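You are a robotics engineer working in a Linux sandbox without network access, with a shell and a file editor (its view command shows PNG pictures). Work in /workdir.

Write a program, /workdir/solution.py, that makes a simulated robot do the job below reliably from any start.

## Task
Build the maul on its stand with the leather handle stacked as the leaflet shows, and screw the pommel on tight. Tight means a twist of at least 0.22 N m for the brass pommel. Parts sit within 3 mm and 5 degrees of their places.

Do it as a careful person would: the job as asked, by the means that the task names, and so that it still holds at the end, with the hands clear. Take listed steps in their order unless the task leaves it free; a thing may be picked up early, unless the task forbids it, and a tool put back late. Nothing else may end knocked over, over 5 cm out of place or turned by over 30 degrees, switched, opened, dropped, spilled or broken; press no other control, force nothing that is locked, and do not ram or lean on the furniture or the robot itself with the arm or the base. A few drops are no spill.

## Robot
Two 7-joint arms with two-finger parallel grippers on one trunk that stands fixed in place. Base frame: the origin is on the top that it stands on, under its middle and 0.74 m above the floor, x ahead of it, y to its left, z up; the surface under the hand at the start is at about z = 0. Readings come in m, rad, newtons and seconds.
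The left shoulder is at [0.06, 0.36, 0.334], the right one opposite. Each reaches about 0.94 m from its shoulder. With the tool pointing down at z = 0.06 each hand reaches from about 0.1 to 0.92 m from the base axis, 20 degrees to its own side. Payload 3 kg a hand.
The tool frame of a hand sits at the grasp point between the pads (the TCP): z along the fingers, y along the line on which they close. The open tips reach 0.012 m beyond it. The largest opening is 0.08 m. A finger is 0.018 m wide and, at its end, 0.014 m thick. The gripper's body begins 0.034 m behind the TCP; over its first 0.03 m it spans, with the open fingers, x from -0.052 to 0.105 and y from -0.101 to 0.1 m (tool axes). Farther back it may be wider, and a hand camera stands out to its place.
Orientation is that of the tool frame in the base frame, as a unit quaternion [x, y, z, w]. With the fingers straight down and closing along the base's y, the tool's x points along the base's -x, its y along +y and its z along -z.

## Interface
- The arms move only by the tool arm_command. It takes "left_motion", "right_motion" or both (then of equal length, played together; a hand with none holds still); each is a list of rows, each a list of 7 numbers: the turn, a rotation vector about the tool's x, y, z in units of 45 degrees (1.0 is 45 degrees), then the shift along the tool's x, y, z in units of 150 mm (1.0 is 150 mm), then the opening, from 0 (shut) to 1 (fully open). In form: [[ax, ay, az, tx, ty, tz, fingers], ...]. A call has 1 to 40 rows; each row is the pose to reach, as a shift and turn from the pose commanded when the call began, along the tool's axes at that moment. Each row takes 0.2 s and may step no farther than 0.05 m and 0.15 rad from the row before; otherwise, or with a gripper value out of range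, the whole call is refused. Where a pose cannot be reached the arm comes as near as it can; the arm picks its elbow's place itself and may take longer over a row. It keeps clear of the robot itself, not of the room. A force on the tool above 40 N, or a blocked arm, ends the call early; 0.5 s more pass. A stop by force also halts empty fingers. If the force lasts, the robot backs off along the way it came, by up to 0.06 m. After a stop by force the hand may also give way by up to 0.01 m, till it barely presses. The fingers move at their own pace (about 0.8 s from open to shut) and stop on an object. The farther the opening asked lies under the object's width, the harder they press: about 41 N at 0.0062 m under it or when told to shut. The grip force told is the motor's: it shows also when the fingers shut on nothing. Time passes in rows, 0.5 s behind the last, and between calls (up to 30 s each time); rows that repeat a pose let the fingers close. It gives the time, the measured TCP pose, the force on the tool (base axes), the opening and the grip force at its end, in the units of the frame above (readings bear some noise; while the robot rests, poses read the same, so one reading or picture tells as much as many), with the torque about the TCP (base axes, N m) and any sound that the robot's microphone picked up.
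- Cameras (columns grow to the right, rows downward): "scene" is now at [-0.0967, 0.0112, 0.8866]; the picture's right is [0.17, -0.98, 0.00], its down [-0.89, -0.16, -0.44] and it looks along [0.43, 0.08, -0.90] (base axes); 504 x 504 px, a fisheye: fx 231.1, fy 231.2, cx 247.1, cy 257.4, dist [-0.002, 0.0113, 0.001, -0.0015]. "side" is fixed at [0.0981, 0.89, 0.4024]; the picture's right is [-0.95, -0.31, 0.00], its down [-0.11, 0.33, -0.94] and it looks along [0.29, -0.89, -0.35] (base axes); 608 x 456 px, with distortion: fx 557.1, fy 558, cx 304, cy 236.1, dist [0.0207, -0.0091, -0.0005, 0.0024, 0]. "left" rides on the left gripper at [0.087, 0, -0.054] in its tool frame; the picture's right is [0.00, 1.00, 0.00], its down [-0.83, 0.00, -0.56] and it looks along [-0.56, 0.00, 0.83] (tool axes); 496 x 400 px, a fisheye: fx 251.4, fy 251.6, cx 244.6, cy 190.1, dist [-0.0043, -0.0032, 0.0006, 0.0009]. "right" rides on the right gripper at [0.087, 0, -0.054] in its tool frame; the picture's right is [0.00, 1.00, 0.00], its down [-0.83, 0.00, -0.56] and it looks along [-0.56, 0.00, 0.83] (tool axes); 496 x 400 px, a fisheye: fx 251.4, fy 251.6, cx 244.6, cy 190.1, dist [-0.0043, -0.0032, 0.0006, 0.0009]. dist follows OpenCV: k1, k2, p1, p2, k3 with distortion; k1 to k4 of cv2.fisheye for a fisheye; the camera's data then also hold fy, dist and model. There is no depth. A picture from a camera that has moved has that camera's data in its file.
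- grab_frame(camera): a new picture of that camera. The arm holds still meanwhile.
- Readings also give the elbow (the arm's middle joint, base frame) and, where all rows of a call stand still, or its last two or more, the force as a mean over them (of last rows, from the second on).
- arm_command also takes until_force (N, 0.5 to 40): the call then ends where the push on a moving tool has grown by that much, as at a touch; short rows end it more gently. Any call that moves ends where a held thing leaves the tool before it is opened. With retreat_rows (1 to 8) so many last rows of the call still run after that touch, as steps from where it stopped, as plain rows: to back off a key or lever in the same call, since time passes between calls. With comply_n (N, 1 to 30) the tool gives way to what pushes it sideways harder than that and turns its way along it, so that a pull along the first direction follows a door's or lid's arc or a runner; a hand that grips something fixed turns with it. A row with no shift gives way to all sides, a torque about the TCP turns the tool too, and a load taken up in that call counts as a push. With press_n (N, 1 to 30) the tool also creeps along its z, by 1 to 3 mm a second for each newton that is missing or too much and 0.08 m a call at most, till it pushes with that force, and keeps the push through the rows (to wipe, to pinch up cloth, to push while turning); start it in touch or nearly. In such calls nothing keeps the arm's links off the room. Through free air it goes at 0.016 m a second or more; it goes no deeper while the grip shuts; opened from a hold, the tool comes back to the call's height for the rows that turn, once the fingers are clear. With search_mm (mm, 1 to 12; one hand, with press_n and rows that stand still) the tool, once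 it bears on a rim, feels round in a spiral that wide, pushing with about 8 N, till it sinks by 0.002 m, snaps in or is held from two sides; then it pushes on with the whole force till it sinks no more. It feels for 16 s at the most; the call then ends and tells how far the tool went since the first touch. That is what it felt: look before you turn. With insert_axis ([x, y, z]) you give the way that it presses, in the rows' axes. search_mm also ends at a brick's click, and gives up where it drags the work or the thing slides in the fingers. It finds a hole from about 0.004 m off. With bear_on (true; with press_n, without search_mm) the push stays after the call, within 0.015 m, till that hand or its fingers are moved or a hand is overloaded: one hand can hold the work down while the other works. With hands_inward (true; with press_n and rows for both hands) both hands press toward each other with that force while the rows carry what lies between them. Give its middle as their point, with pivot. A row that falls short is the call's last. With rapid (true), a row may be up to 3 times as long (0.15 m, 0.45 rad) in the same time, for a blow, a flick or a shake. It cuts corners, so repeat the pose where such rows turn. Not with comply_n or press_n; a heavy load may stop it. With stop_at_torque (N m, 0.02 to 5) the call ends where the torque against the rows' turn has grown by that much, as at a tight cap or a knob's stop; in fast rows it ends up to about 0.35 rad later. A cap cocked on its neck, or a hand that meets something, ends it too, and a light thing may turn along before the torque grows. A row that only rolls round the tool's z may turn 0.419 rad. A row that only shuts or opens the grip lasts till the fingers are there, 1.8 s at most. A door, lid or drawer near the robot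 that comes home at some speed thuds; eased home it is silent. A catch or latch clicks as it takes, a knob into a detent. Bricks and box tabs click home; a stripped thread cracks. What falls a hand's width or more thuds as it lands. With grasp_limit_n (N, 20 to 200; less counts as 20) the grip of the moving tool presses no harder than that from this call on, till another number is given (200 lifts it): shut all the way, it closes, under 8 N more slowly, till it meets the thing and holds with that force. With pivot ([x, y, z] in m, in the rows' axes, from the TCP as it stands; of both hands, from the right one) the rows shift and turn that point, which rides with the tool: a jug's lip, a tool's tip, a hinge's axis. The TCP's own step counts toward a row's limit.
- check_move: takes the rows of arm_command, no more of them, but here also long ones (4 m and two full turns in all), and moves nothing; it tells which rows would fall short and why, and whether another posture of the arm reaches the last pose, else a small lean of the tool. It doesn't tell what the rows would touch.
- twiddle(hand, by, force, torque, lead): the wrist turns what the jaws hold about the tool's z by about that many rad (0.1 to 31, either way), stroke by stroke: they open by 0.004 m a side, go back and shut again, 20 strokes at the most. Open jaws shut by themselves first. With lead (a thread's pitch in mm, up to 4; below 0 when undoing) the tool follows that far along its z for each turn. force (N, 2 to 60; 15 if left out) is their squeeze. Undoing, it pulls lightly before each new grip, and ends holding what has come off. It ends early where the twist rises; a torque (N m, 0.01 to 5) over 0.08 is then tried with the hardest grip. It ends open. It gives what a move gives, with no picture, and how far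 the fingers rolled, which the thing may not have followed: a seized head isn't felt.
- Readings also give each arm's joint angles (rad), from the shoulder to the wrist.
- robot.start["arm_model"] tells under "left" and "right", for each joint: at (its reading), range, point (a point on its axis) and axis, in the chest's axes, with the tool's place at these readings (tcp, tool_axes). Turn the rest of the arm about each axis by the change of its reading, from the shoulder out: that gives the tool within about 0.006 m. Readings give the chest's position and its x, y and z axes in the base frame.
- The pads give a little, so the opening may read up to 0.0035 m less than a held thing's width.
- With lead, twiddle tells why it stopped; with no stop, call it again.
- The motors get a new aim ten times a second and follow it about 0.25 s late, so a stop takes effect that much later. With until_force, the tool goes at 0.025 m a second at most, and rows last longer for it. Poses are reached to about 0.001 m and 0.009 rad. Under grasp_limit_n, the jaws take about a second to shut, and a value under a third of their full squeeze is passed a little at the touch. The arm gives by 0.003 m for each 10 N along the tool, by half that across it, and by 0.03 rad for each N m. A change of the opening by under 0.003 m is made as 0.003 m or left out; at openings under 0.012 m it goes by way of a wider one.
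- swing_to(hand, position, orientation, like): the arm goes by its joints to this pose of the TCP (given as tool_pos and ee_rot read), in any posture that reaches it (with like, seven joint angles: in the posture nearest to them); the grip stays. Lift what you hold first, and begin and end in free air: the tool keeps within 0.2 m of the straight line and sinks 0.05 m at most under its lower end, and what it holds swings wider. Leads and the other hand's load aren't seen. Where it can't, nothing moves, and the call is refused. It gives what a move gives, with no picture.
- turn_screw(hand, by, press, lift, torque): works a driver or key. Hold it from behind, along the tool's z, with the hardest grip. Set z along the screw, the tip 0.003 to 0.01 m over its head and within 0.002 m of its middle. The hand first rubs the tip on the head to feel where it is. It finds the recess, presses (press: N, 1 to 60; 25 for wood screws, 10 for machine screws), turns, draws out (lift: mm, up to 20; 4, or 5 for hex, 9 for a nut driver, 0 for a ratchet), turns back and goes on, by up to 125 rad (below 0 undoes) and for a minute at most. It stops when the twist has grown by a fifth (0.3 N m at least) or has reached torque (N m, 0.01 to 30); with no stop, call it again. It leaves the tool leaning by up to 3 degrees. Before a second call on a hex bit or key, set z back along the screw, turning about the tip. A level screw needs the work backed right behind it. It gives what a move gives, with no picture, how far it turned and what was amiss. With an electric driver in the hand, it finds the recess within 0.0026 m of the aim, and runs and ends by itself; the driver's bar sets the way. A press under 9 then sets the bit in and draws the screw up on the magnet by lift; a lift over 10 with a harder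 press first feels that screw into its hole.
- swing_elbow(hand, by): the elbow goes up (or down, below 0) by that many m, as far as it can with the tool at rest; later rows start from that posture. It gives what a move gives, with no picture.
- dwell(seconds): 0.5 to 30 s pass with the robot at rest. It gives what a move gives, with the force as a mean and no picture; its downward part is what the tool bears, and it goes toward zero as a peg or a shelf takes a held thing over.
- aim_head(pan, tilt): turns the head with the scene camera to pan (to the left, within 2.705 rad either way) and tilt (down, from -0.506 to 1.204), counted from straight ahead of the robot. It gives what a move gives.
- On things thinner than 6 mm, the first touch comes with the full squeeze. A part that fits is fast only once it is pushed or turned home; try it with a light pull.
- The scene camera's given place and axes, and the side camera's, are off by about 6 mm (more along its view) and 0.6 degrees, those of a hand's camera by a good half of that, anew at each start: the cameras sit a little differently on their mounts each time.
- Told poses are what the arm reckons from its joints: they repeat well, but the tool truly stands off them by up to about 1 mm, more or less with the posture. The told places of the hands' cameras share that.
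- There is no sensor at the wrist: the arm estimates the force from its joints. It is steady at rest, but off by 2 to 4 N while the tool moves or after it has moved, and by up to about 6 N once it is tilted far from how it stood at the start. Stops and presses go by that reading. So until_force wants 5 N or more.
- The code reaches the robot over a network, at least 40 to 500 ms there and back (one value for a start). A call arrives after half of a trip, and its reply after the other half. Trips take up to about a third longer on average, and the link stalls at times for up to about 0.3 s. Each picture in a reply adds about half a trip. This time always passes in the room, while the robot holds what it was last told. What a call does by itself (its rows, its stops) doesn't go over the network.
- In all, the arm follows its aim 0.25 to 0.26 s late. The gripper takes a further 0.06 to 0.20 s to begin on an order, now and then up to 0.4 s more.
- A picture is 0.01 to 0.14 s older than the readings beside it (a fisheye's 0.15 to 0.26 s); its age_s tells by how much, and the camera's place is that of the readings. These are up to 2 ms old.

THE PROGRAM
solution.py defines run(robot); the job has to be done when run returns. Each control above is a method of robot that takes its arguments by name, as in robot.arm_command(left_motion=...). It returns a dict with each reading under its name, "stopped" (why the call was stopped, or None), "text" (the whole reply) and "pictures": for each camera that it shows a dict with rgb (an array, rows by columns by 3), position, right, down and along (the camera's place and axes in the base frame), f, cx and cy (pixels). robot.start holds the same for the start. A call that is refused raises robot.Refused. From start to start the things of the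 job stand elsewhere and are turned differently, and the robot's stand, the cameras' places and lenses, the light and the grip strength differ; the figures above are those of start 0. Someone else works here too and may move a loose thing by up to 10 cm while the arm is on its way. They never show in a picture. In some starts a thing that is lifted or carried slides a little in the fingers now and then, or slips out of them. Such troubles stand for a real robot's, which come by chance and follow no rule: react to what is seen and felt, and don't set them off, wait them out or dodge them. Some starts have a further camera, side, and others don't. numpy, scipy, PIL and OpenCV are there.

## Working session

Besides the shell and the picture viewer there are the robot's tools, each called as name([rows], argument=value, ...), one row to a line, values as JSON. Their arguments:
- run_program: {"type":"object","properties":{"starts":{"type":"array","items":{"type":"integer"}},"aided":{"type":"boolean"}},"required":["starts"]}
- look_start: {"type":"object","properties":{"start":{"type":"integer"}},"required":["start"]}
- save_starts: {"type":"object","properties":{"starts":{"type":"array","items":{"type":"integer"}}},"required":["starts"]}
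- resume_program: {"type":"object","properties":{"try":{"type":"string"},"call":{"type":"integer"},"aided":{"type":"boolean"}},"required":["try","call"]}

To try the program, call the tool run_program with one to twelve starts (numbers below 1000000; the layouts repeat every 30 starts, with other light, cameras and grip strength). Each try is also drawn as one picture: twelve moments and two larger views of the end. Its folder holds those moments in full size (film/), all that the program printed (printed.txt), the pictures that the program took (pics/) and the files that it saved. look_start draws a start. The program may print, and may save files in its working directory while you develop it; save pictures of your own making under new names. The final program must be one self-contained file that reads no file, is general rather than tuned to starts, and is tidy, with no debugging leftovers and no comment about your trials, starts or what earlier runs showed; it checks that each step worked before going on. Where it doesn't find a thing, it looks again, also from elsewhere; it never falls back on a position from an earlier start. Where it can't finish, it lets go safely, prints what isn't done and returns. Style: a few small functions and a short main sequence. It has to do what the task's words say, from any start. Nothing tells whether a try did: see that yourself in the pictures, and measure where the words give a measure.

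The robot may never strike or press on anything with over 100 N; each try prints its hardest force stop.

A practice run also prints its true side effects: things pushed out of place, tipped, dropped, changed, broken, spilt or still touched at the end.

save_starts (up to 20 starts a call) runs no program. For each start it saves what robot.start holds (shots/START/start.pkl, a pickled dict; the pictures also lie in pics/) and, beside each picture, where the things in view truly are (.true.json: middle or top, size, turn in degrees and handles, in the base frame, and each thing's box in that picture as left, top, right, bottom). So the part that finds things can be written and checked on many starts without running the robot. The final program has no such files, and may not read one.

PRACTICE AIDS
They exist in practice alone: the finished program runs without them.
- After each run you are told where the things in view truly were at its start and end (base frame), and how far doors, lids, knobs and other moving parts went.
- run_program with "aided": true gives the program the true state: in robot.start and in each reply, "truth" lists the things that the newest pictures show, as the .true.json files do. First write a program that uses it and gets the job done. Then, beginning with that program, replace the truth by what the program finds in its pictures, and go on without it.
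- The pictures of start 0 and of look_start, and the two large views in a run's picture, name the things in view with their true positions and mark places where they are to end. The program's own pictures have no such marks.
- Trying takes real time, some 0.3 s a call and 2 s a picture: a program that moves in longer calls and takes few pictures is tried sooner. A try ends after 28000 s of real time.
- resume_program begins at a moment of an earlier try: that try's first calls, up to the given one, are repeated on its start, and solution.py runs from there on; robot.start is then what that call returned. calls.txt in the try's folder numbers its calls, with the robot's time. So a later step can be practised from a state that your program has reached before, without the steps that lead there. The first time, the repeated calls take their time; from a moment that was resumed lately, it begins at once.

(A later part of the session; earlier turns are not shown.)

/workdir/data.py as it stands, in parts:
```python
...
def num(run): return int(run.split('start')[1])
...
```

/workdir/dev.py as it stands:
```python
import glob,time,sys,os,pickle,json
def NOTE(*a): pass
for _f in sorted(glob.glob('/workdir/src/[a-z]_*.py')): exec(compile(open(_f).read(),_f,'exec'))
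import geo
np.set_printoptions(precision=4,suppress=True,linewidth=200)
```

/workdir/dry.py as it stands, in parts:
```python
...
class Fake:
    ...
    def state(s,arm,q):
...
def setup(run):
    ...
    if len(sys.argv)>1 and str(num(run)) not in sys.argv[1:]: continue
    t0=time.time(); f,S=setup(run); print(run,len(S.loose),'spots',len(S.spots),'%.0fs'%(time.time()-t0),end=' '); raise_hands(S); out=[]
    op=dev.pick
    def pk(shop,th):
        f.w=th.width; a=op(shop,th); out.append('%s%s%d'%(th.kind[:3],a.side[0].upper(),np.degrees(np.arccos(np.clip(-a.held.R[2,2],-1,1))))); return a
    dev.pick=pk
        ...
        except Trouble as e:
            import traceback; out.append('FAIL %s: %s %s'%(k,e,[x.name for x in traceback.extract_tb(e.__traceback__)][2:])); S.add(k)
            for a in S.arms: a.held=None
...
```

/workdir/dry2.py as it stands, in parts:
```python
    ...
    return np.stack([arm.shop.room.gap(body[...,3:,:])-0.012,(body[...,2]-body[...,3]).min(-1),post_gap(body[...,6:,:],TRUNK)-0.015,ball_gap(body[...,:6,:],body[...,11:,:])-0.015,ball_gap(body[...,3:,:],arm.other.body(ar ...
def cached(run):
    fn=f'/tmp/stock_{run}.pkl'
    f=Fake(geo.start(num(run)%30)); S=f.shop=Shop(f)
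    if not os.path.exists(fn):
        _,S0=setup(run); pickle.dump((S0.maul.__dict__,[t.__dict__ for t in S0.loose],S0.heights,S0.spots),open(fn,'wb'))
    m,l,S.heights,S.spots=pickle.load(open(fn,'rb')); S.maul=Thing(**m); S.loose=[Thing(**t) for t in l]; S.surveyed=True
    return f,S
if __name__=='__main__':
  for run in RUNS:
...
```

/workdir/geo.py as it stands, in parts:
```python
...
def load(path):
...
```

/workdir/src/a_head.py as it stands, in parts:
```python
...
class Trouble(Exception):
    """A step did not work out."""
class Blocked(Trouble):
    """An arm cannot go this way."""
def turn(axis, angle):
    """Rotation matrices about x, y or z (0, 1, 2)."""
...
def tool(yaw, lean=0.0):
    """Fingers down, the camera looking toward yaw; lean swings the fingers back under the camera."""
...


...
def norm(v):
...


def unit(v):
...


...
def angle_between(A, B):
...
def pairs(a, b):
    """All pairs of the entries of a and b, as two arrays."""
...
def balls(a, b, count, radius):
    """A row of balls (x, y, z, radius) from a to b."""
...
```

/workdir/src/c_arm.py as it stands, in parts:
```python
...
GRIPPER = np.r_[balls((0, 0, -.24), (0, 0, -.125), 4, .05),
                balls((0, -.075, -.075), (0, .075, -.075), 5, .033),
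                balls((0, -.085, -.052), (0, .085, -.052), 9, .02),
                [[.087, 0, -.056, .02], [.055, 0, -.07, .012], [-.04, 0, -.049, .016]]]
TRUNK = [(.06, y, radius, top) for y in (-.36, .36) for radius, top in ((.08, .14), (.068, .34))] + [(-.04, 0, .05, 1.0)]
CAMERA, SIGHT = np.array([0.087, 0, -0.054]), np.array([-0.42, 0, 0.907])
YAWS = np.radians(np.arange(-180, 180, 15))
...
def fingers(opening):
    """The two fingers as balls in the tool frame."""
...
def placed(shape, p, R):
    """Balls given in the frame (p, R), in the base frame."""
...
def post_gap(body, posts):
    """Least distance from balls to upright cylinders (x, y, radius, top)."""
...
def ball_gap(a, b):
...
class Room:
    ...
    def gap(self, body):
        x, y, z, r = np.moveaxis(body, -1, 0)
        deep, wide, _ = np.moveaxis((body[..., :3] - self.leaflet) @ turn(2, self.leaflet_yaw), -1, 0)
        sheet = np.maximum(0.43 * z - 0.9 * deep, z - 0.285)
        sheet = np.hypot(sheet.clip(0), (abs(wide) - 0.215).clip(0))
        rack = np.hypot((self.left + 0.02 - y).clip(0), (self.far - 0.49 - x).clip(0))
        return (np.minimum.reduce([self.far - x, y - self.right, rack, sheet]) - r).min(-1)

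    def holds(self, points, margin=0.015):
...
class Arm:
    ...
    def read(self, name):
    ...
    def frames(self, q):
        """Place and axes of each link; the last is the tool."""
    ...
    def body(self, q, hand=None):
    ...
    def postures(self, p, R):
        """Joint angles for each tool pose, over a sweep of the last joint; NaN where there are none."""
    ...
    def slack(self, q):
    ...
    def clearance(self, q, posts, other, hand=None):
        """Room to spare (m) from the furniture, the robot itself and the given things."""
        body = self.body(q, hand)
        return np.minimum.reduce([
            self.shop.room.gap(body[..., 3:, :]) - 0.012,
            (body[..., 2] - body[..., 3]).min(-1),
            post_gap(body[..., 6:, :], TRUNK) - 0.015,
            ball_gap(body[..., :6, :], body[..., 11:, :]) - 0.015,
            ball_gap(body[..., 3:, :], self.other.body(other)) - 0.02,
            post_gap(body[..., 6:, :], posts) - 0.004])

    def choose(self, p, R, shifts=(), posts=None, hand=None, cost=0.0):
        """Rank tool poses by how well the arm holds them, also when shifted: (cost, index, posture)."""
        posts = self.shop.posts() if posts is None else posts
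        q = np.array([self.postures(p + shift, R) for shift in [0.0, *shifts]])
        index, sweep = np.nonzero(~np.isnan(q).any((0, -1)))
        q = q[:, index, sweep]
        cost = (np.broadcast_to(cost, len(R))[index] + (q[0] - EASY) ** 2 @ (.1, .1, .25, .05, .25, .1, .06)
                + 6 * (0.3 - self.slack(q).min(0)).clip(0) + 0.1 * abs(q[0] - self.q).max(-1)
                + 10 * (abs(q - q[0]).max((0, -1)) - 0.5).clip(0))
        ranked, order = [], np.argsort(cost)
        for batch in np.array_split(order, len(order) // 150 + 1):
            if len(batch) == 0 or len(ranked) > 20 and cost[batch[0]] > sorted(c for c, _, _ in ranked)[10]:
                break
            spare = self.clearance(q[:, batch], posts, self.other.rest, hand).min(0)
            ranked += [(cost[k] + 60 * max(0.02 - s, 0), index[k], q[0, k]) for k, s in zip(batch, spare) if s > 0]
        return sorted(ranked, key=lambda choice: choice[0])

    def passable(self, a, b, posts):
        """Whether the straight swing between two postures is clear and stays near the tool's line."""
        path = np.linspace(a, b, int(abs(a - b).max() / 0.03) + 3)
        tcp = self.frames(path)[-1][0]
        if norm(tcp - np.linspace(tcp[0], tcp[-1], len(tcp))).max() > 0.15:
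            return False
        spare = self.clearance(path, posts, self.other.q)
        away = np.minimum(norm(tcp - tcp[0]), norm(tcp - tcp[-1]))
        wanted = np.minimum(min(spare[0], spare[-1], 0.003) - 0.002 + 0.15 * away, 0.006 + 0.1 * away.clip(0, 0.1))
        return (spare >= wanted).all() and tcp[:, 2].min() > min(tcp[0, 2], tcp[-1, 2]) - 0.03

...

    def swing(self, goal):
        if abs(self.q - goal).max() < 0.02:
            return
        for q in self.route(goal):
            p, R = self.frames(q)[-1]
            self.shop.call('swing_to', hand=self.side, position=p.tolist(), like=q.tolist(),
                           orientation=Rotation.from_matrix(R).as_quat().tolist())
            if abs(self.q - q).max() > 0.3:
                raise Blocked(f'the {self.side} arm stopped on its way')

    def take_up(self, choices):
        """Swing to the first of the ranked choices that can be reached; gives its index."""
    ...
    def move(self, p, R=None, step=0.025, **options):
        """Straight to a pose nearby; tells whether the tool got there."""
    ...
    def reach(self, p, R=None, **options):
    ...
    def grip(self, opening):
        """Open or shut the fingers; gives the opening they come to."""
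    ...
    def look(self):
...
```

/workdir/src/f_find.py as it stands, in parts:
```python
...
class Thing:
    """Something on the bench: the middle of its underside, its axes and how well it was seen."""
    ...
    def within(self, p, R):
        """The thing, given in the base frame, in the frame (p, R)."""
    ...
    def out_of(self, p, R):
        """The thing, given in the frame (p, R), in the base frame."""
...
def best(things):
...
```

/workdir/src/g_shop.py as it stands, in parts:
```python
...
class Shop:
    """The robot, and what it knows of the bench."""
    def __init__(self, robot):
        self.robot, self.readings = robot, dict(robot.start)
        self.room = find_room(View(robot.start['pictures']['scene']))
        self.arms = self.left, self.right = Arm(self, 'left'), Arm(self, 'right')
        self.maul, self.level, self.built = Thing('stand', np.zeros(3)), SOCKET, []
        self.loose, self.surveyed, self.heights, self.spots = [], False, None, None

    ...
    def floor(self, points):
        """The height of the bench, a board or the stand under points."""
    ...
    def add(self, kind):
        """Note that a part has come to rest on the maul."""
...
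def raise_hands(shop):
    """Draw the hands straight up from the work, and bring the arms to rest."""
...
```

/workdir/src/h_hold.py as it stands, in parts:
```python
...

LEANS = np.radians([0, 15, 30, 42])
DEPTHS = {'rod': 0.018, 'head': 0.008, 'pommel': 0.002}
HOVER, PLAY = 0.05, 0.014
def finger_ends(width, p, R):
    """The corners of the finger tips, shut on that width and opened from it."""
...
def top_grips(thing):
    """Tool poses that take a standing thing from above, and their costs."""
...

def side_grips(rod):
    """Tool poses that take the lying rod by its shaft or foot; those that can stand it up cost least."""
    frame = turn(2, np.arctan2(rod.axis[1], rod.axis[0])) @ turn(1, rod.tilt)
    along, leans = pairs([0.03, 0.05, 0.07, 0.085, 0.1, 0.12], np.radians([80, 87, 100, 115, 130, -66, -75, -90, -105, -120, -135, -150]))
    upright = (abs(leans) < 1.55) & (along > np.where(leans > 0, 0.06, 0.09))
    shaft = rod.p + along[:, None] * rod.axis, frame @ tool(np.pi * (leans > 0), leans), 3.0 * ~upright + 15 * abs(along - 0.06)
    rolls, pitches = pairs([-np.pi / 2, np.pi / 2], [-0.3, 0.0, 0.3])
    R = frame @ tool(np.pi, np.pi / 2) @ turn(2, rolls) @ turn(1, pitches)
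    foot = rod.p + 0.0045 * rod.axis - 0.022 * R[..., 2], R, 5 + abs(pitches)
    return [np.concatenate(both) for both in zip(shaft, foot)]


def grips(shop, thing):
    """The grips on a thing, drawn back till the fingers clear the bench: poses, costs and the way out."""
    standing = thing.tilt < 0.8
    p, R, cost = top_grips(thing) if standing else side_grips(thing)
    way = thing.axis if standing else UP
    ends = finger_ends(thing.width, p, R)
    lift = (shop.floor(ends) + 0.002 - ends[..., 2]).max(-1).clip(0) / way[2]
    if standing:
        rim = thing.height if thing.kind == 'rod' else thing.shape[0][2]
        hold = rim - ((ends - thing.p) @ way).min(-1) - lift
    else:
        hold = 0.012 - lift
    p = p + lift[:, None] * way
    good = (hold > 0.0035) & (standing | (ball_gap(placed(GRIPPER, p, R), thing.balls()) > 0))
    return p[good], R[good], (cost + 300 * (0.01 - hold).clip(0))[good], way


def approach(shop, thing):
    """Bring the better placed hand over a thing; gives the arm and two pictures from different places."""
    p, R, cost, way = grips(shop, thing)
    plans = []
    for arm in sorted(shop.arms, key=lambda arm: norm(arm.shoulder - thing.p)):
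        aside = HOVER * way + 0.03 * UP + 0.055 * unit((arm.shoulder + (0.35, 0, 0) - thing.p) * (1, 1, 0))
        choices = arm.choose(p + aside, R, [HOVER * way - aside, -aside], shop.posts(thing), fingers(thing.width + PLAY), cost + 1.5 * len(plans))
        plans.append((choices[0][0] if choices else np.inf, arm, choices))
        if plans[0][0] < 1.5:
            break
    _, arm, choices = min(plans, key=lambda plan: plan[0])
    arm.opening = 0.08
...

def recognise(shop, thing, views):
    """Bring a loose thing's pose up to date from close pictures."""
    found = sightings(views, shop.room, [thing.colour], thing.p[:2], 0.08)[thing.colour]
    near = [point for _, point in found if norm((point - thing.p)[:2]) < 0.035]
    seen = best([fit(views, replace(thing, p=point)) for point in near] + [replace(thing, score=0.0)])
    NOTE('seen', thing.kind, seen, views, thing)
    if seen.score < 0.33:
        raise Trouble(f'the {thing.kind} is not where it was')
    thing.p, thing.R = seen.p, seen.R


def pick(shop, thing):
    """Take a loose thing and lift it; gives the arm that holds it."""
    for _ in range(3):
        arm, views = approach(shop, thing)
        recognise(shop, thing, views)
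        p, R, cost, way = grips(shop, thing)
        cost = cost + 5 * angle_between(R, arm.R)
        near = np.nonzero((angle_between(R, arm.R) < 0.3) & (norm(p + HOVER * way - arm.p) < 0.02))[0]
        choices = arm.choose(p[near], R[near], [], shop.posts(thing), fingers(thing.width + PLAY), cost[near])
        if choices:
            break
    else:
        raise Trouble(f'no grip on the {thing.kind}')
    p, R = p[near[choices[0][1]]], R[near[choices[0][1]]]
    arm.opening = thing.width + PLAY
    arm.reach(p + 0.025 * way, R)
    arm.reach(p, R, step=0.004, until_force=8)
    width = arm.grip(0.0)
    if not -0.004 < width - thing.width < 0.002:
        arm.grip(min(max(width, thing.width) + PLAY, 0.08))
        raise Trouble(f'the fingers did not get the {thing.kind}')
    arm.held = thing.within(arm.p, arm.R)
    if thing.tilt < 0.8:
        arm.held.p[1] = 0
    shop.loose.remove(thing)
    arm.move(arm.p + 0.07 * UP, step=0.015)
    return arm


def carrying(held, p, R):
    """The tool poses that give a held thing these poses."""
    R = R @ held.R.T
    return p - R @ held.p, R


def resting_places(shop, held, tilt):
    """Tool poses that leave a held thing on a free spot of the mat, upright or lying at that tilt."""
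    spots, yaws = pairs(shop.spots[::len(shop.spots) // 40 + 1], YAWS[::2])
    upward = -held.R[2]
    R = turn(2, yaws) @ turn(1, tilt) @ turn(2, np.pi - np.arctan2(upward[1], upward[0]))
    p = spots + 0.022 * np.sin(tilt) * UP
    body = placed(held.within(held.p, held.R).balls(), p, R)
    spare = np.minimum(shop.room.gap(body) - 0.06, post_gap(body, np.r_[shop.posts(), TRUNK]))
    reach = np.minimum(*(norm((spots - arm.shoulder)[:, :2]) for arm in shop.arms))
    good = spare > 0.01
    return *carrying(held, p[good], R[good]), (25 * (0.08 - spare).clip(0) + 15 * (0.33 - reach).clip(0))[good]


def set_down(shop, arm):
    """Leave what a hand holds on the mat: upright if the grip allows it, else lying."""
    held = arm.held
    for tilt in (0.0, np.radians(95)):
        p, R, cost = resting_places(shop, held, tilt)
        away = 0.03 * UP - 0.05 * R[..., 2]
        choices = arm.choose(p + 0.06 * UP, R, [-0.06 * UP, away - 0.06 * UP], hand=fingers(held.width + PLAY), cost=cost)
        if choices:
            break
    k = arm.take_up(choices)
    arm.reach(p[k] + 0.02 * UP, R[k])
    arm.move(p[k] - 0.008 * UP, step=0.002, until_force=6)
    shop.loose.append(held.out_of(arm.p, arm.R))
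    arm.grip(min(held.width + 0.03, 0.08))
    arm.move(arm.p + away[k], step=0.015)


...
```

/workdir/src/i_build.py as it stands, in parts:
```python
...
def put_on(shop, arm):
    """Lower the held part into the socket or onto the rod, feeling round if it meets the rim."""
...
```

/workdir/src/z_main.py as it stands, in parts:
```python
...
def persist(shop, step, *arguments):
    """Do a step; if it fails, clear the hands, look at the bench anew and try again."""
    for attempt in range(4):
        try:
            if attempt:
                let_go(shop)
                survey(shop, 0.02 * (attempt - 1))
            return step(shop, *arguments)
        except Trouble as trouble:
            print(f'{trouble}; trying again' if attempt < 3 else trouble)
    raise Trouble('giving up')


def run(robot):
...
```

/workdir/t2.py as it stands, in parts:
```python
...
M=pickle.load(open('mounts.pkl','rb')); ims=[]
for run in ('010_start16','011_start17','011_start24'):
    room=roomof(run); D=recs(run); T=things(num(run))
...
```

View /workdir/v/m.png

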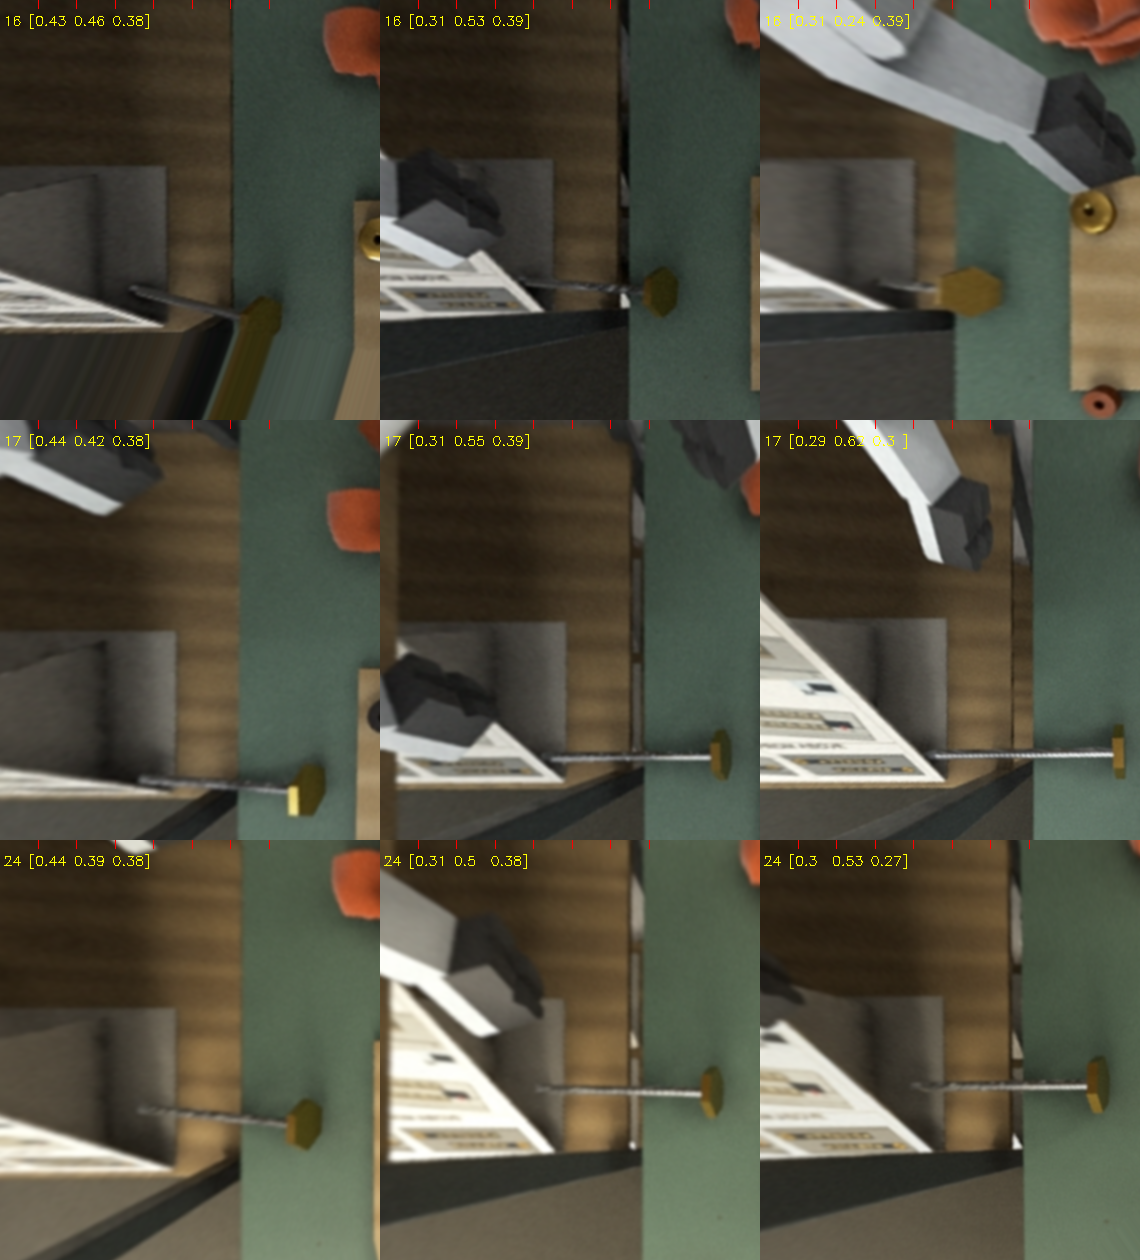

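```bash
cd /workdir && python3 - <<'E'
s=open('src/c_arm.py').read()
s=s.replace("TRUNK = [(.06, y, radius, top) for y in (-.36, .36) for radius, top in ((.08, .14), (.068, .34))] + [(-.04, 0, .05, 1.0)]",
"""TRUNK = [(x, y, radius, top) for y in (-.36, .36) for x, radius, top in
         ((.06, .078, .04), (.06, .066, .11), (.06, .06, .34), (-.02, .095, .11))] + [(-.04, 0, .05, 1.0)]""")
s=s.replace("post_gap(body[..., 6:, :], TRUNK) - 0.015","post_gap(body[..., 6:, :], TRUNK) - 0.01")
s=s.replace("""        rack = np.hypot((self.left + 0.02 - y).clip(0), (self.far - 0.49 - x).clip(0))
        return (np.minimum.reduce([self.far - x, y - self.right, rack, sheet]) - r).min(-1)
""","""        corner = body[..., :3] - (self.far, self.left, 0)
        rack = [norm(np.maximum(low - corner, corner - high).clip(0)) for low, high in RACK]
        return (np.minimum.reduce([self.far - x, y - self.right, sheet, *rack]) - r).min(-1)
""")
s=s.replace("CAMERA, SIGHT =","""# The rack's posts, its upper shelves and its contents, as boxes from the bench's far left corner.
RACK = np.array([[(-.48, .018, -1), (-.435, 1, 2)], [(-.07, .018, -1), (0, 1, 2)], [(-.48, .018, .21), (0, 1, 2)], [(-.48, .1, -1), (0, 1, 2)]])
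CAMERA, SIGHT =""")
a=s.index("    def passable("); b=s.index("    def swing(")
s=s[:a]+'''    def passable(self, a, b, posts, margin):
        """Whether the straight swing between two postures is clear and stays near the tool's line."""
        path = np.linspace(a, b, int(abs(a - b).max() / 0.03) + 3)
        tcp = self.frames(path)[-1][0]
        if norm(tcp - np.linspace(tcp[0], tcp[-1], len(tcp))).max() > 0.15:
            return False
        spare = self.clearance(path, posts, self.other.q)
        wanted = [min(spare[end], 0.004) - 0.002 + 10 * margin * norm(tcp - tcp[end]) for end in (0, -1)]
        return (spare >= np.min(wanted, 0).clip(None, margin)).all() and tcp[:, 2].min() > min(tcp[0, 2], tcp[-1, 2]) - 0.03

    def route(self, goal, margin):
        """Postures to swing through to the goal, by a lazily checked road map; none if there is no way."""
        start, posts = self.q, self.shop.posts()
        if self.passable(start, goal, posts, margin):
            return [goal]
        mix = RANDOM.random((400, 2))
        nodes = start + mix[:, :1] * (goal - start)
        nodes += mix[:, 1:] ** 2 * (self.rest - nodes) + RANDOM.normal(0, 0.25, nodes.shape) * RANDOM.random((400, 1))
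        nodes = nodes[self.slack(nodes) > 0.05]
        nodes = np.r_[[start, goal], nodes[self.clearance(nodes, posts, self.other.q) > margin + 0.004][:120]]
        length, clear = norm(nodes[:, None] - nodes) + 0.5, set()
        for _ in range(200):
            before, path = dijkstra(length, indices=1, return_predecessors=True)[1], [0]
            while before[path[-1]] >= 0:
                path.append(before[path[-1]])
            if path[-1] != 1:
                break
            for a, b in zip(path, path[1:]):
                if (a, b) not in clear and not self.passable(nodes[a], nodes[b], posts, margin):
                    length[a, b] = length[b, a] = 0
                    break
                clear.add((a, b))
            else:
                return list(nodes[path[1:]])
        return []

'''+s[b:]
s=s.replace("""        for q in self.route(goal):
""","""        way = self.route(goal, 0.016) or self.route(goal, 0.008) or self.route(goal, 0.002)
        if not way:
            raise Blocked(f'no free way for the {self.side} arm')
        for q in way:
""")
s=s.replace("                + 10 * (abs(q - q[0]).max((0, -1)) - 0.5).clip(0))","                + 10 * (abs(q - q[0]).max((0, -1)) - 0.5).clip(0) + self.shop.unrest * RANDOM.random(len(R))[index])")
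open('src/c_arm.py','w').write(s)

s=open('src/g_shop.py').read()
s=s.replace("self.loose, self.surveyed, self.heights, self.spots = [], False, None, None","self.loose, self.surveyed, self.heights, self.spots, self.unrest = [], False, None, None, 0")
open('src/g_shop.py','w').write(s)
s=open('src/z_main.py').read()
s=s.replace("        try:\n            if attempt:","        shop.unrest = attempt\n        try:\n            if attempt:")
open('src/z_main.py','w').write(s)

s=open('src/h_hold.py').read()
s=s.replace("LEANS = np.radians([0, 15, 30, 42])","LEANS = np.radians([0, 15, 30, 42, 55, 68])")
a=s.index("def side_grips("); b=s.index("def recognise(")
s=s[:a]+'''def side_grips(rod):
    """Tool poses that take the lying rod by its shaft or foot; those that can stand it up cost least."""
    along, leans = pairs([0.025, 0.035, 0.05, 0.07, 0.085, 0.1, 0.12], np.radians([80, 87, 100, 115, 130, 145, -66, -75, -90, -105, -120, -135]))
    upright = (abs(leans) < 1.55) & (along > np.where(leans > 0, 0.06, 0.09))
    p, R, cost = along[:, None] * UP, tool(np.pi * (leans > 0), leans), 3.0 * ~upright + 15 * abs(along - 0.06)
    free = np.minimum(post_gap(placed(np.r_[GRIPPER, fingers(rod.width + PLAY)], p, R), (0, 0, 0.0254, 0.009)),
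                      post_gap(placed(GRIPPER, p, R), (0, 0, 0.005, rod.height))) > 0
    rolls, pitches = pairs([-np.pi / 2, np.pi / 2], [-0.3, 0.0, 0.35, 0.7])
    pinch = tool(np.pi, np.pi / 2) @ turn(2, rolls) @ turn(1, pitches)
    p, R, cost = np.r_[p[free], 0.0045 * UP - 0.022 * pinch[..., 2]], np.r_[R[free], pinch], np.r_[cost[free], 5 + abs(pitches)]
    frame = turn(2, np.arctan2(rod.axis[1], rod.axis[0])) @ turn(1, rod.tilt)
    return rod.p + p @ frame.T, frame @ R, cost


def grips(shop, thing):
    """The grips on a thing, raised till the fingers clear the bench: poses and costs."""
    standing = thing.tilt < 0.8
    p, R, cost = top_grips(thing) if standing else side_grips(thing)
    way = thing.axis if standing else UP
    ends = finger_ends(thing.width, p, R)
    lift = (shop.floor(ends) + 0.002 - ends[..., 2]).max(-1).clip(0) / way[2]
    rim = thing.height if thing.kind == 'rod' else thing.shape[0][2]
    hold = (rim - ((ends - thing.p) @ way).min(-1) if standing else 0.012) - lift
    good = hold > 0.0035
    return (p + lift[:, None] * way)[good], R[good], (cost + 300 * (0.01 - hold).clip(0))[good]


def approach(shop, thing):
    """Bring the better placed hand over a thing; gives the arm and two pictures from different places."""
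    p, R, cost = grips(shop, thing)
    hover, plans = p - HOVER * R[..., 2], []
    for arm in sorted(shop.arms, key=lambda arm: norm(arm.shoulder - thing.p)):
        aside = hover + 0.03 * UP + 0.055 * unit((arm.shoulder + (0.35, 0, 0) - thing.p) * (1, 1, 0))
        choices = arm.choose(aside, R, [hover - aside, p - aside], shop.posts(thing), fingers(thing.width + PLAY), cost + 1.5 * len(plans))
        plans.append((choices[0][0] if choices else np.inf, arm, choices))
        if plans[0][0] < 1.5:
            break
    _, arm, choices = min(plans, key=lambda plan: plan[0])
    k = arm.take_up(choices)
    views = [arm.look()]
    arm.opening = min(thing.width + 0.04, 0.08)
    arm.reach(hover[k], R[k])
    return arm, [arm.look()] + views


'''+s[b:]
a=s.index("def pick("); b=s.index("def carrying(")
s=s[:a]+'''def lift_out(shop, arm, thing):
    """Lift what the hand has gripped; a lying rod is drawn back from the rack and the wall as well."""
    over = max(thing.top[1] - shop.room.left, thing.top[0] - shop.room.far + 0.06, 0) * (thing.tilt > 0.8)
    back = -over * unit(thing.axis * (1, 1, 0))
    for shift in (0.3 * back - 0.03 * arm.R[:, 2], 0.06 * UP, 0.7 * back):
        if shift.any():
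            arm.move(arm.p + shift, step=0.015)


def pick(shop, thing):
    """Take a loose thing and lift it; gives the arm that holds it."""
    for _ in range(3):
        arm, views = approach(shop, thing)
        recognise(shop, thing, views)
        p, R, cost = grips(shop, thing)
        spin = angle_between(R, arm.R)
        near = np.nonzero((spin < 0.3) & (norm(p - HOVER * R[..., 2] - arm.p) < 0.025))[0]
        choices = arm.choose(p[near], R[near], [], shop.posts(thing), fingers(thing.width + PLAY), (cost + 3 * spin)[near])
        if choices:
            break
    else:
        raise Trouble(f'no grip on the {thing.kind}')
    p, R = p[near[choices[0][1]]], R[near[choices[0][1]]]
    arm.opening = thing.width + PLAY
    arm.reach(p - 0.03 * R[:, 2], R)
    arm.reach(p, R, step=0.005, until_force=8)
    width = arm.grip(0.0)
    if not -0.004 < width - thing.width < 0.002:
        arm.grip(min(max(width, thing.width) + PLAY, 0.08))
        raise Trouble(f'the fingers did not get the {thing.kind}')
    arm.held = thing.within(arm.p, arm.R)
    arm.held.p[1] *= thing.tilt > 0.8
    shop.loose.remove(thing)
    lift_out(shop, arm, thing)
    return arm


'''+s[b:]
s=s.replace("shop.loose.append(held.out_of(arm.p, arm.R))","shop.loose.append(held.out_of(p[k], R[k]))")
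open('src/h_hold.py','w').write(s)
E
sed -i 's/_,S0=setup(run)/_,S0=setup(run)/' dry2.py
python3 - <<'E'
s=open('/workdir/dry.py').read()
s=s.replace("""if __name__=='__main__':""","""def cached(run):
    fn=f'/tmp/stock_{run}.pkl'
    f=Fake(geo.start(num(run)%30)); S=f.shop=Shop(f)
    if not os.path.exists(fn):
        _,S0=setup(run); pickle.dump((S0.maul.__dict__,[t.__dict__ for t in S0.loose],S0.heights,S0.spots),open(fn,'wb'))
    m,l,S.heights,S.spots=pickle.load(open(fn,'rb')); S.maul=Thing(**m); S.loose=[Thing(**t) for t in l]; S.surveyed=True
    return f,S
if __name__=='__main__':""").replace("f,S=setup(run); print(run,len(S.loose),'spots',len(S.spots),'%.0fs'%(time.time()-t0),end=' ')","f,S=cached(run); print(run[9:],end=' ')")
s=s.replace("out.append('%s%s%d'%(th.kind[:3],a.side[0].upper(),np.degrees(np.arccos(np.clip(-a.held.R[2,2],-1,1)))))","l=np.degrees(np.arccos(np.clip(-a.held.R[2,2],-1,1))); (l>45 or th.kind=='rod' or a.shoulder[1]*th.p[1]<0) and out.append('%s%s%d'%(th.kind[:3],a.side[0].upper(),l))")
s=s.replace("[x.name for x in traceback.extract_tb(e.__traceback__)][2:]))","[x.name for x in traceback.extract_tb(e.__traceback__)][-2])); c=[t for t in S.loose if t.kind==k]; c and S.loose.remove(best(c))")
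open('/workdir/dry.py','w').write(s)
E
timeout 570 python3 dry.py 2>&1 | cut -c1-250
```

```text
0 rodL29 tanL14 swings 58 6s
16 FAIL rod: the left arm cannot get there approach tanL67 natL29 tanL14 swings 48 6s
3 rodL80 rodR14 blaL14 turR0 swings 53 7s
10 rodL87 rodL15 blaL67 tanL14 swings 56 8s
14 rodL14 tanL29 pomR54 swings 49 5s
17 no free way for the right arm
rodL89 rodL90 rodL90 rodL90 FAIL rod: the rod does not stand build_on turR29 tanL14 pomL14 swings 63 20s
19 no free way for the left arm
rodL29 natR54 redL14 swings 56 13s
21 rodL15 natL68 blaR67 swings 51 6s
23 rodL86 rodL15 blaR55 tanL29 tanR54 swings 57 8s
24 rodL90 rodR75 rodR14 blaR67 swings 62 8s
25 rodL30 tanL29 swings 54 9s
26 rodL86 rodL15 heaL54 blaL14 swings 49 8s
5 no free way for the left arm
no free way for the left arm
no free way for the left arm
no free way for the left arm
   !jump 2.7 [0.21 0.47 0.05]
   !no IK [0.2141 0.4734 0.1123]
rodL29 FAIL tan disc: the left arm cannot get there present swings 52 30s
6 rodL74 rodR29 natL67 blaL14 swings 59 8s
8 no free way for the left arm
no free way for the left arm
no free way for the left arm
no free way for the left arm
rodL90 FAIL rod: the left arm cannot get there set_down blaL29 blaR42 swings 53 31s
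```

```bash
cd /workdir && cat > dry2.py <<'E'
from dry import *
def terms(arm,q,posts,hand=None):
    body=arm.body(q,hand)
    return (1e3*np.stack([arm.shop.room.gap(body[...,3:,:])-0.012,(body[...,2]-body[...,3]).min(-1),post_gap(body[...,6:,:],TRUNK)-0.01,ball_gap(body[...,:6,:],body[...,11:,:])-0.015,ball_gap(body[...,3:,:],arm.other.body(arm.other.rest))-0.02,post_gap(body[...,6:,:],posts)-0.004],-1)).round()
dev.Arm.look=lambda s:None; dev.recognise=lambda *a:None; dev.measure=lambda *a:None; dev.lies_on_top=lambda *a:True
sw=dev.Arm.swing
def swing(a,g):
    try: sw(a,g)
    except Blocked: print('  blocked',a.side,a.p.round(2),a.q.round(1),terms(a,a.q,a.shop.posts()),'->',g.round(1),terms(a,g,a.shop.posts())); raise
dev.Arm.swing=swing
def explain(S,th):
    p,R,c=grips(S,th); arm=S.left; print(th.kind,th.p.round(3),th.axis.round(2),len(p))
    for i in np.argsort(c)[:60]:
        q=arm.postures(p[i],R[i]); q=q[~np.isnan(q).any(-1)]
        if len(q):
            tr=terms(arm,q,S.posts(th),fingers(th.width+PLAY)); k=tr.min(-1).argmax()
            if tr[k].min()>-8: print('    c%.1f'%c[i],'s%.3f'%((p[i]-th.p)@th.axis),'z',R[i][:,2].round(1),'x',R[i][:,0].round(1),len(q),tr[k])
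if __name__=='__main__':
  f,S=cached('010_start16'); raise_hands(S); explain(S,[t for t in S.loose if t.kind=='rod'][0])
  for run in ('011_start17','011_start8'):
    f,S=cached(run); raise_hands(S); f.w=0.01; print(run)
    for _ in range(2):
        th=[t for t in S.loose if t.kind=='rod'][0]; print('rod',th.p.round(3),th.axis.round(2)); a=pick(S,th); print('held',a.held.p.round(3),a.held.axis.round(2),a.p.round(2))
        try: set_down(S,a)
        except Trouble: break
  f,S=cached('011_start5'); raise_hands(S); S.add('rod'); S.loose=[t for t in S.loose if t.kind not in('rod','head')]; f.w=0.033
  th=min(S.loose,key=lambda t:norm(t.p[:2]-(0.216,0.524))); a=pick(S,th); print(a.held.axis)
  try: put_on(S,a)
  except Trouble: pass
E
timeout 570 python3 dry2.py 2>&1 | cut -c1-220
```

```text
rod [0.318 0.615 0.026] [ 0.07  0.92 -0.38] 18
011_start17
rod [0.275 0.572 0.027] [-0.03  0.98 -0.19]
held [-0.    -0.005  0.022] [-0.  1. -0.] [0.31 0.49 0.13]
rod [0.44  0.542 0.022] [ 0.5  -0.86 -0.09]
held [ 0.05 -0.    0.  ] [-1. -0.  0.] [0.47 0.5  0.11]
011_start8
rod [0.477 0.382 0.024] [ 1.   -0.04 -0.08]
held [0.    0.004 0.022] [-0. -1.  0.] [0.49 0.42 0.12]
  blocked left [0.49 0.42 0.12] [-0.7  0.3  0.4  2.4  0.6  1.   0.7] [ 43.  84. 212. 152. 522.  79.] -> [ 0.9  0.1  0.4  2.7 -0.2  0.5  1. ] [263.  59.  49. 162. 122.  72.]
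no free way for the left arm
  blocked left [0.49 0.42 0.12] [-0.7  0.3  0.4  2.4  0.6  1.   0.7] [ 43.  84. 212. 152. 522.  79.] -> [-0.2  0.7  1.4  2.6 -1.2  0.8  1.1] [223.  59.  59. 154. 128. 107.]
no free way for the left arm
  blocked left [0.49 0.42 0.12] [-0.7  0.3  0.4  2.4  0.6  1.   0.7] [ 43.  84. 212. 152. 522.  79.] -> [-0.2  0.7  1.4  2.6 -1.1  0.9  1.6] [220.  59.  49. 164. 122.  72.]
no free way for the left arm
  blocked left [0.49 0.42 0.12] [-0.7  0.3  0.4  2.4  0.6  1.   0.7] [ 43.  84. 212. 152. 522.  79.] -> [ 0.6  0.4  0.8  2.4 -0.7  0.5  0.4] [263.  59.  53. 212.  46.  93.]
no free way for the left arm
  blocked left [0.43 0.32 0.42] [-0.2 -0.4  0.2  2.2  0.1  1.6  0. ] [173. 272. 164. 199. 412. 282.] -> [-1.9  0.2  0.6  2.9  0.9  1.  -0.2] [ 35.  55.  61.  49. 521.  30.]
no free way for the left arm
[ 0.6691  0.     -0.7431]
  blocked left [0.19 0.54 0.1 ] [-2.6  0.2  1.1  2.9  0.7  1.1 -0.1] [ 31.  66.  78.  47. 516.  60.] -> [0.6 0.3 0.2 1.9 0.  1.7 0.1] [138. 224. 171. 222. 109.  21.]
no free way for the left arm
  blocked left [0.19 0.54 0.1 ] [-2.6  0.2  1.1  2.9  0.7  1.1 -0.1] [ 31.  66.  78.  47. 516.  60.] -> [0.  0.3 0.7 1.9 0.1 1.7 0.4] [113. 224. 222. 218. 160.  21.]
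no free way for the left arm
  blocked left [0.19 0.54 0.1 ] [-2.6  0.2  1.1  2.9  0.7  1.1 -0.1] [ 31.  66.  78.  47. 516.  60.] -> [ 1.1  0.3 -0.2  1.9 -0.1  1.7 -0.2] [153. 224. 123. 226.  31.  21.]
no free way for the left arm
  blocked left [0.19 0.54 0.1 ] [-2.6  0.2  1.1  2.9  0.7  1.1 -0.1] [ 31.  66.  78.  47. 516.  60.] -> [ 0.1 -0.4  1.1  2.5 -0.5  1.  -1.1] [263. 223.  62. 178. 146.  21.]
no free way for the left arm
```

```bash
cd /workdir && python3 - <<'E'
s=open('src/c_arm.py').read()
s=s.replace("length, clear = norm(nodes[:, None] - nodes) + 0.5, set()","length, clear = norm(nodes[:, None] - nodes) ** 2 + 0.6, set()")
s=s.replace("""                return list(nodes[path[1:]])
""","""                way = [start]
                for here, then in zip(nodes[path[1:-1]], nodes[path[2:]]):
                    way += [] if self.passable(way[-1], then, posts, margin) else [here]
                return way[1:] + [goal]
""")
open('src/c_arm.py','w').write(s)
s=open('src/h_hold.py').read()
s=s.replace("3.0 * ~upright + 15 * abs(along - 0.06)","6.0 * ~upright + 15 * abs(along - 0.06)").replace("5 + abs(pitches)","7.5 + abs(pitches)")
a=s.index("def resting_places("); b=s.index("def set_down(")
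s=s[:a]+'''def resting_places(shop, arm, tilt):
    """Tool poses that leave the held thing on a free spot of the mat, upright or lying, where it is easy to take again."""
    spots, yaws = pairs(shop.spots[::len(shop.spots) // 50 + 1], YAWS[::2])
    upward = (arm.R @ arm.held.R)[2] if tilt else (-1, 0)
    R = turn(2, yaws) @ turn(1, tilt) @ turn(2, np.pi - np.arctan2(upward[1], upward[0]))
    p = spots + 0.022 * np.sin(tilt) * UP
    body = placed(Thing(arm.held.kind, np.zeros(3)).balls(), p, R)
    hand = placed(np.array([[-0.11 * np.sin(tilt), 0, 0.07 if tilt else 0.2, 0.1]]), p, R)
    spare = np.minimum.reduce([gap for part in (body, hand) for gap in (shop.room.gap(part), post_gap(part, np.r_[shop.posts(), TRUNK]))])
    shoulder = (arm.shoulder - spots) * (1, 1, 0)
    cost = 25 * (0.07 - spare).clip(0) + 15 * (0.35 - norm(shoulder)).clip(0) - (R[..., 2] * unit(shoulder)).sum(-1)
    return *carrying(arm.held, p[spare > 0.015], R[spare > 0.015]), cost[spare > 0.015]


'''+s[b:]
s=s.replace("resting_places(shop, held, tilt)\n        away","resting_places(shop, arm, tilt)\n        away")
open('src/h_hold.py','w').write(s)
E
sed -i 's/if tr\[k\].min()>-8: print/if tr[k].min()>-30: print/' dry2.py; timeout 570 python3 dry2.py 2>&1 | cut -c1-220
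```

```text
rod [0.318 0.615 0.026] [ 0.07  0.92 -0.38] 18
011_start17
rod [0.275 0.572 0.027] [-0.03  0.98 -0.19]
held [-0.    -0.005  0.022] [-0.  1. -0.] [0.31 0.49 0.13]
rod [ 0.11  -0.028  0.022] [ 0.5   0.86 -0.09]
held [ 0.096 -0.     0.029] [-0.97  0.   -0.26] [0.16 0.07 0.1 ]
011_start8
rod [0.477 0.382 0.024] [ 1.   -0.04 -0.08]
held [0.    0.004 0.022] [-0. -1.  0.] [0.49 0.42 0.12]
rod [0.23  0.002 0.022] [-0.86  0.5  -0.09]
held [0.096 0.    0.029] [-0.97  0.   -0.26] [0.13 0.06 0.1 ]
  blocked left [0.43 0.32 0.42] [-0.2 -0.4  0.2  2.2  0.1  1.6  0. ] [173. 272. 164. 199. 412. 282.] -> [-1.9  0.2  0.6  2.9  0.9  1.  -0.2] [ 35.  55.  61.  49. 521.  30.]
no free way for the left arm
[ 0.6691  0.     -0.7431]
  blocked left [0.19 0.54 0.1 ] [-2.6  0.2  1.1  2.9  0.7  1.1 -0.1] [ 31.  66.  78.  47. 516.  60.] -> [0.6 0.3 0.2 1.9 0.  1.7 0.1] [138. 224. 171. 222. 109.  21.]
no free way for the left arm
  blocked left [0.19 0.54 0.1 ] [-2.6  0.2  1.1  2.9  0.7  1.1 -0.1] [ 31.  66.  78.  47. 516.  60.] -> [0.  0.3 0.7 1.9 0.1 1.7 0.4] [113. 224. 222. 218. 160.  21.]
no free way for the left arm
  blocked left [0.19 0.54 0.1 ] [-2.6  0.2  1.1  2.9  0.7  1.1 -0.1] [ 31.  66.  78.  47. 516.  60.] -> [ 1.1  0.3 -0.2  1.9 -0.1  1.7 -0.2] [153. 224. 123. 226.  31.  21.]
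no free way for the left arm
  blocked left [0.19 0.54 0.1 ] [-2.6  0.2  1.1  2.9  0.7  1.1 -0.1] [ 31.  66.  78.  47. 516.  60.] -> [ 0.1 -0.4  1.1  2.5 -0.5  1.  -1.1] [263. 223.  62. 178. 146.  21.]
no free way for the left arm
```

```bash
cd /workdir && cat > t2.py <<'E'
from dry2 import *
f,S=cached('010_start16'); raise_hands(S); th=[t for t in S.loose if t.kind=='rod'][0]
p,R,c=grips(S,th); arm=S.left; print(len(side_grips(th)[0]),S.room)
for i in np.argsort(c):
    q=arm.postures(p[i],R[i]); q=q[~np.isnan(q).any(-1)]; tr=terms(arm,q,S.posts(th),fingers(th.width+PLAY)) if len(q) else np.zeros((1,1))
    print('    c%.1f'%c[i],'s%.3f'%((p[i]-th.p)@th.axis),'z',R[i][:,2].round(1),'x',R[i][:,0].round(1),len(q),tr[tr.min(-1).argmax()])
f,S=cached('011_start5'); raise_hands(S); S.add('rod'); S.loose=[t for t in S.loose if t.kind not in('rod','head')]; a=S.left
q0=np.array([-2.6,0.2,1.1,2.9,0.7,1.1,-0.1]); S.readings.update(f.state(a,q0)); S.readings['left_width']=0.033
for q in np.linspace(q0,a.rest,12): print(a.frames(q)[-1][0].round(2),terms(a,q,S.posts()))
E
python3 t2.py
```

```text
50 Room(far=np.float64(0.748), right=np.float64(-0.5379999999999996), left=np.float64(0.6620000000000015), leaflet=array([0.4849, 0.0895, 0.    ]), leaflet_yaw=np.float64(0.03490658503988659))
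    c6.5 s0.025 z [-0.  -0.5 -0.8] x [ 0.1  0.8 -0.5] 22 [-62.  -3. 206. 147. 510. 108.]
    c6.5 s0.025 z [-0.  -0.4 -0.9] x [ 0.1  0.9 -0.4] 22 [-62.   3. 185. 127. 461. 109.]
    c6.5 s0.025 z [-0.1 -0.7 -0.7] x [-0.  -0.7  0.7] 23 [-62.   3. 202. 219. 567. 108.]
    c6.5 s0.025 z [-0.  -0.6 -0.8] x [-0.1 -0.8  0.6] 24 [-62.   4. 205. 211. 562. 108.]
    c6.5 s0.025 z [-0.  -0.4 -0.9] x [-0.1 -0.9  0.4] 22 [-62.   3. 178. 120. 468. 100.]
    c7.1 s0.033 z [-0.  -0.4 -0.9] x [-0.1 -0.9  0.4] 22 [-62.   3. 183. 126. 473. 105.]
    c7.1 s0.033 z [-0.  -0.4 -0.9] x [ 0.1  0.9 -0.4] 22 [-62.   3. 191. 133. 469. 117.]
    c7.2 s0.033 z [-0.1 -0.7 -0.7] x [-0.  -0.7  0.7] 23 [-62.   3. 202. 221. 567. 116.]
    c7.2 s0.033 z [-0.  -0.5 -0.8] x [ 0.1  0.8 -0.5] 23 [-62.  -3. 207. 208. 559. 116.]
    c7.2 s0.033 z [-0.  -0.6 -0.8] x [-0.1 -0.8  0.6] 23 [-62.   4. 204. 214. 562. 116.]
    c7.5 s0.005 z [-0.  -0.4 -0.9] x [-1.   0.1 -0. ] 24 [-62.  25. 167. 105. 427. 101.]
    c7.5 s0.005 z [-0.  -0.4 -0.9] x [ 1.  -0.1  0. ] 14 [-62.  25. 205. 186. 556. 101.]
    c7.8 s0.005 z [ 0.3 -0.4 -0.9] x [-1.  -0.  -0.3] 27 [-62.  23. 142.  91. 509. 105.]
    c7.8 s0.004 z [-0.3 -0.3 -0.9] x [ 0.9 -0.2 -0.3] 15 [-62.  23. 196. 136. 390.  95.]
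    c7.8 s0.004 z [-0.4 -0.3 -0.9] x [-0.9  0.2  0.3] 23 [-62.  23. 201. 143. 393.  97.]
    c7.8 s0.004 z [ 0.3 -0.4 -0.9] x [0.9 0.1 0.3] 20 [-57.  23. 135.  75. 417. 105.]
    c8.2 s0.004 z [-0.7 -0.2 -0.7] x [-0.7  0.3  0.6] 25 [-61.  19. 186. 171. 383.  78.]
    c8.2 s0.005 z [ 0.6 -0.3 -0.7] x [0.8 0.2 0.6] 23 [-40.  19. 122.  62. 470.  91.]
[0.21 0.52 0.11] [ 38.  79.  57.  36. 517.  59.]
[0.22 0.52 0.11] [ 30.  88.  84.  61. 517.  63.]
[0.23 0.53 0.12] [ 15. 101. 115.  85. 515.  73.]
[0.26 0.53 0.14] [-32. 117. 143. 101. 509.  88.]
[0.28 0.53 0.16] [-62. 137. 161. 114. 496. 113.]
[0.31 0.52 0.18] [-62. 163. 179. 128. 483. 149.]
[0.35 0.51 0.21] [-31. 194. 195. 145. 470. 192.]
[0.38 0.48 0.25] [ 22. 230. 208. 162. 449. 227.]
[0.4  0.45 0.29] [ 73. 271. 199. 174. 430. 257.]
[0.42 0.41 0.33] [122. 272. 176. 185. 415. 295.]
[0.43 0.37 0.38] [157. 272. 164. 192. 411. 294.]
[0.43 0.32 0.42] [173. 272. 164. 199. 412. 290.]
```

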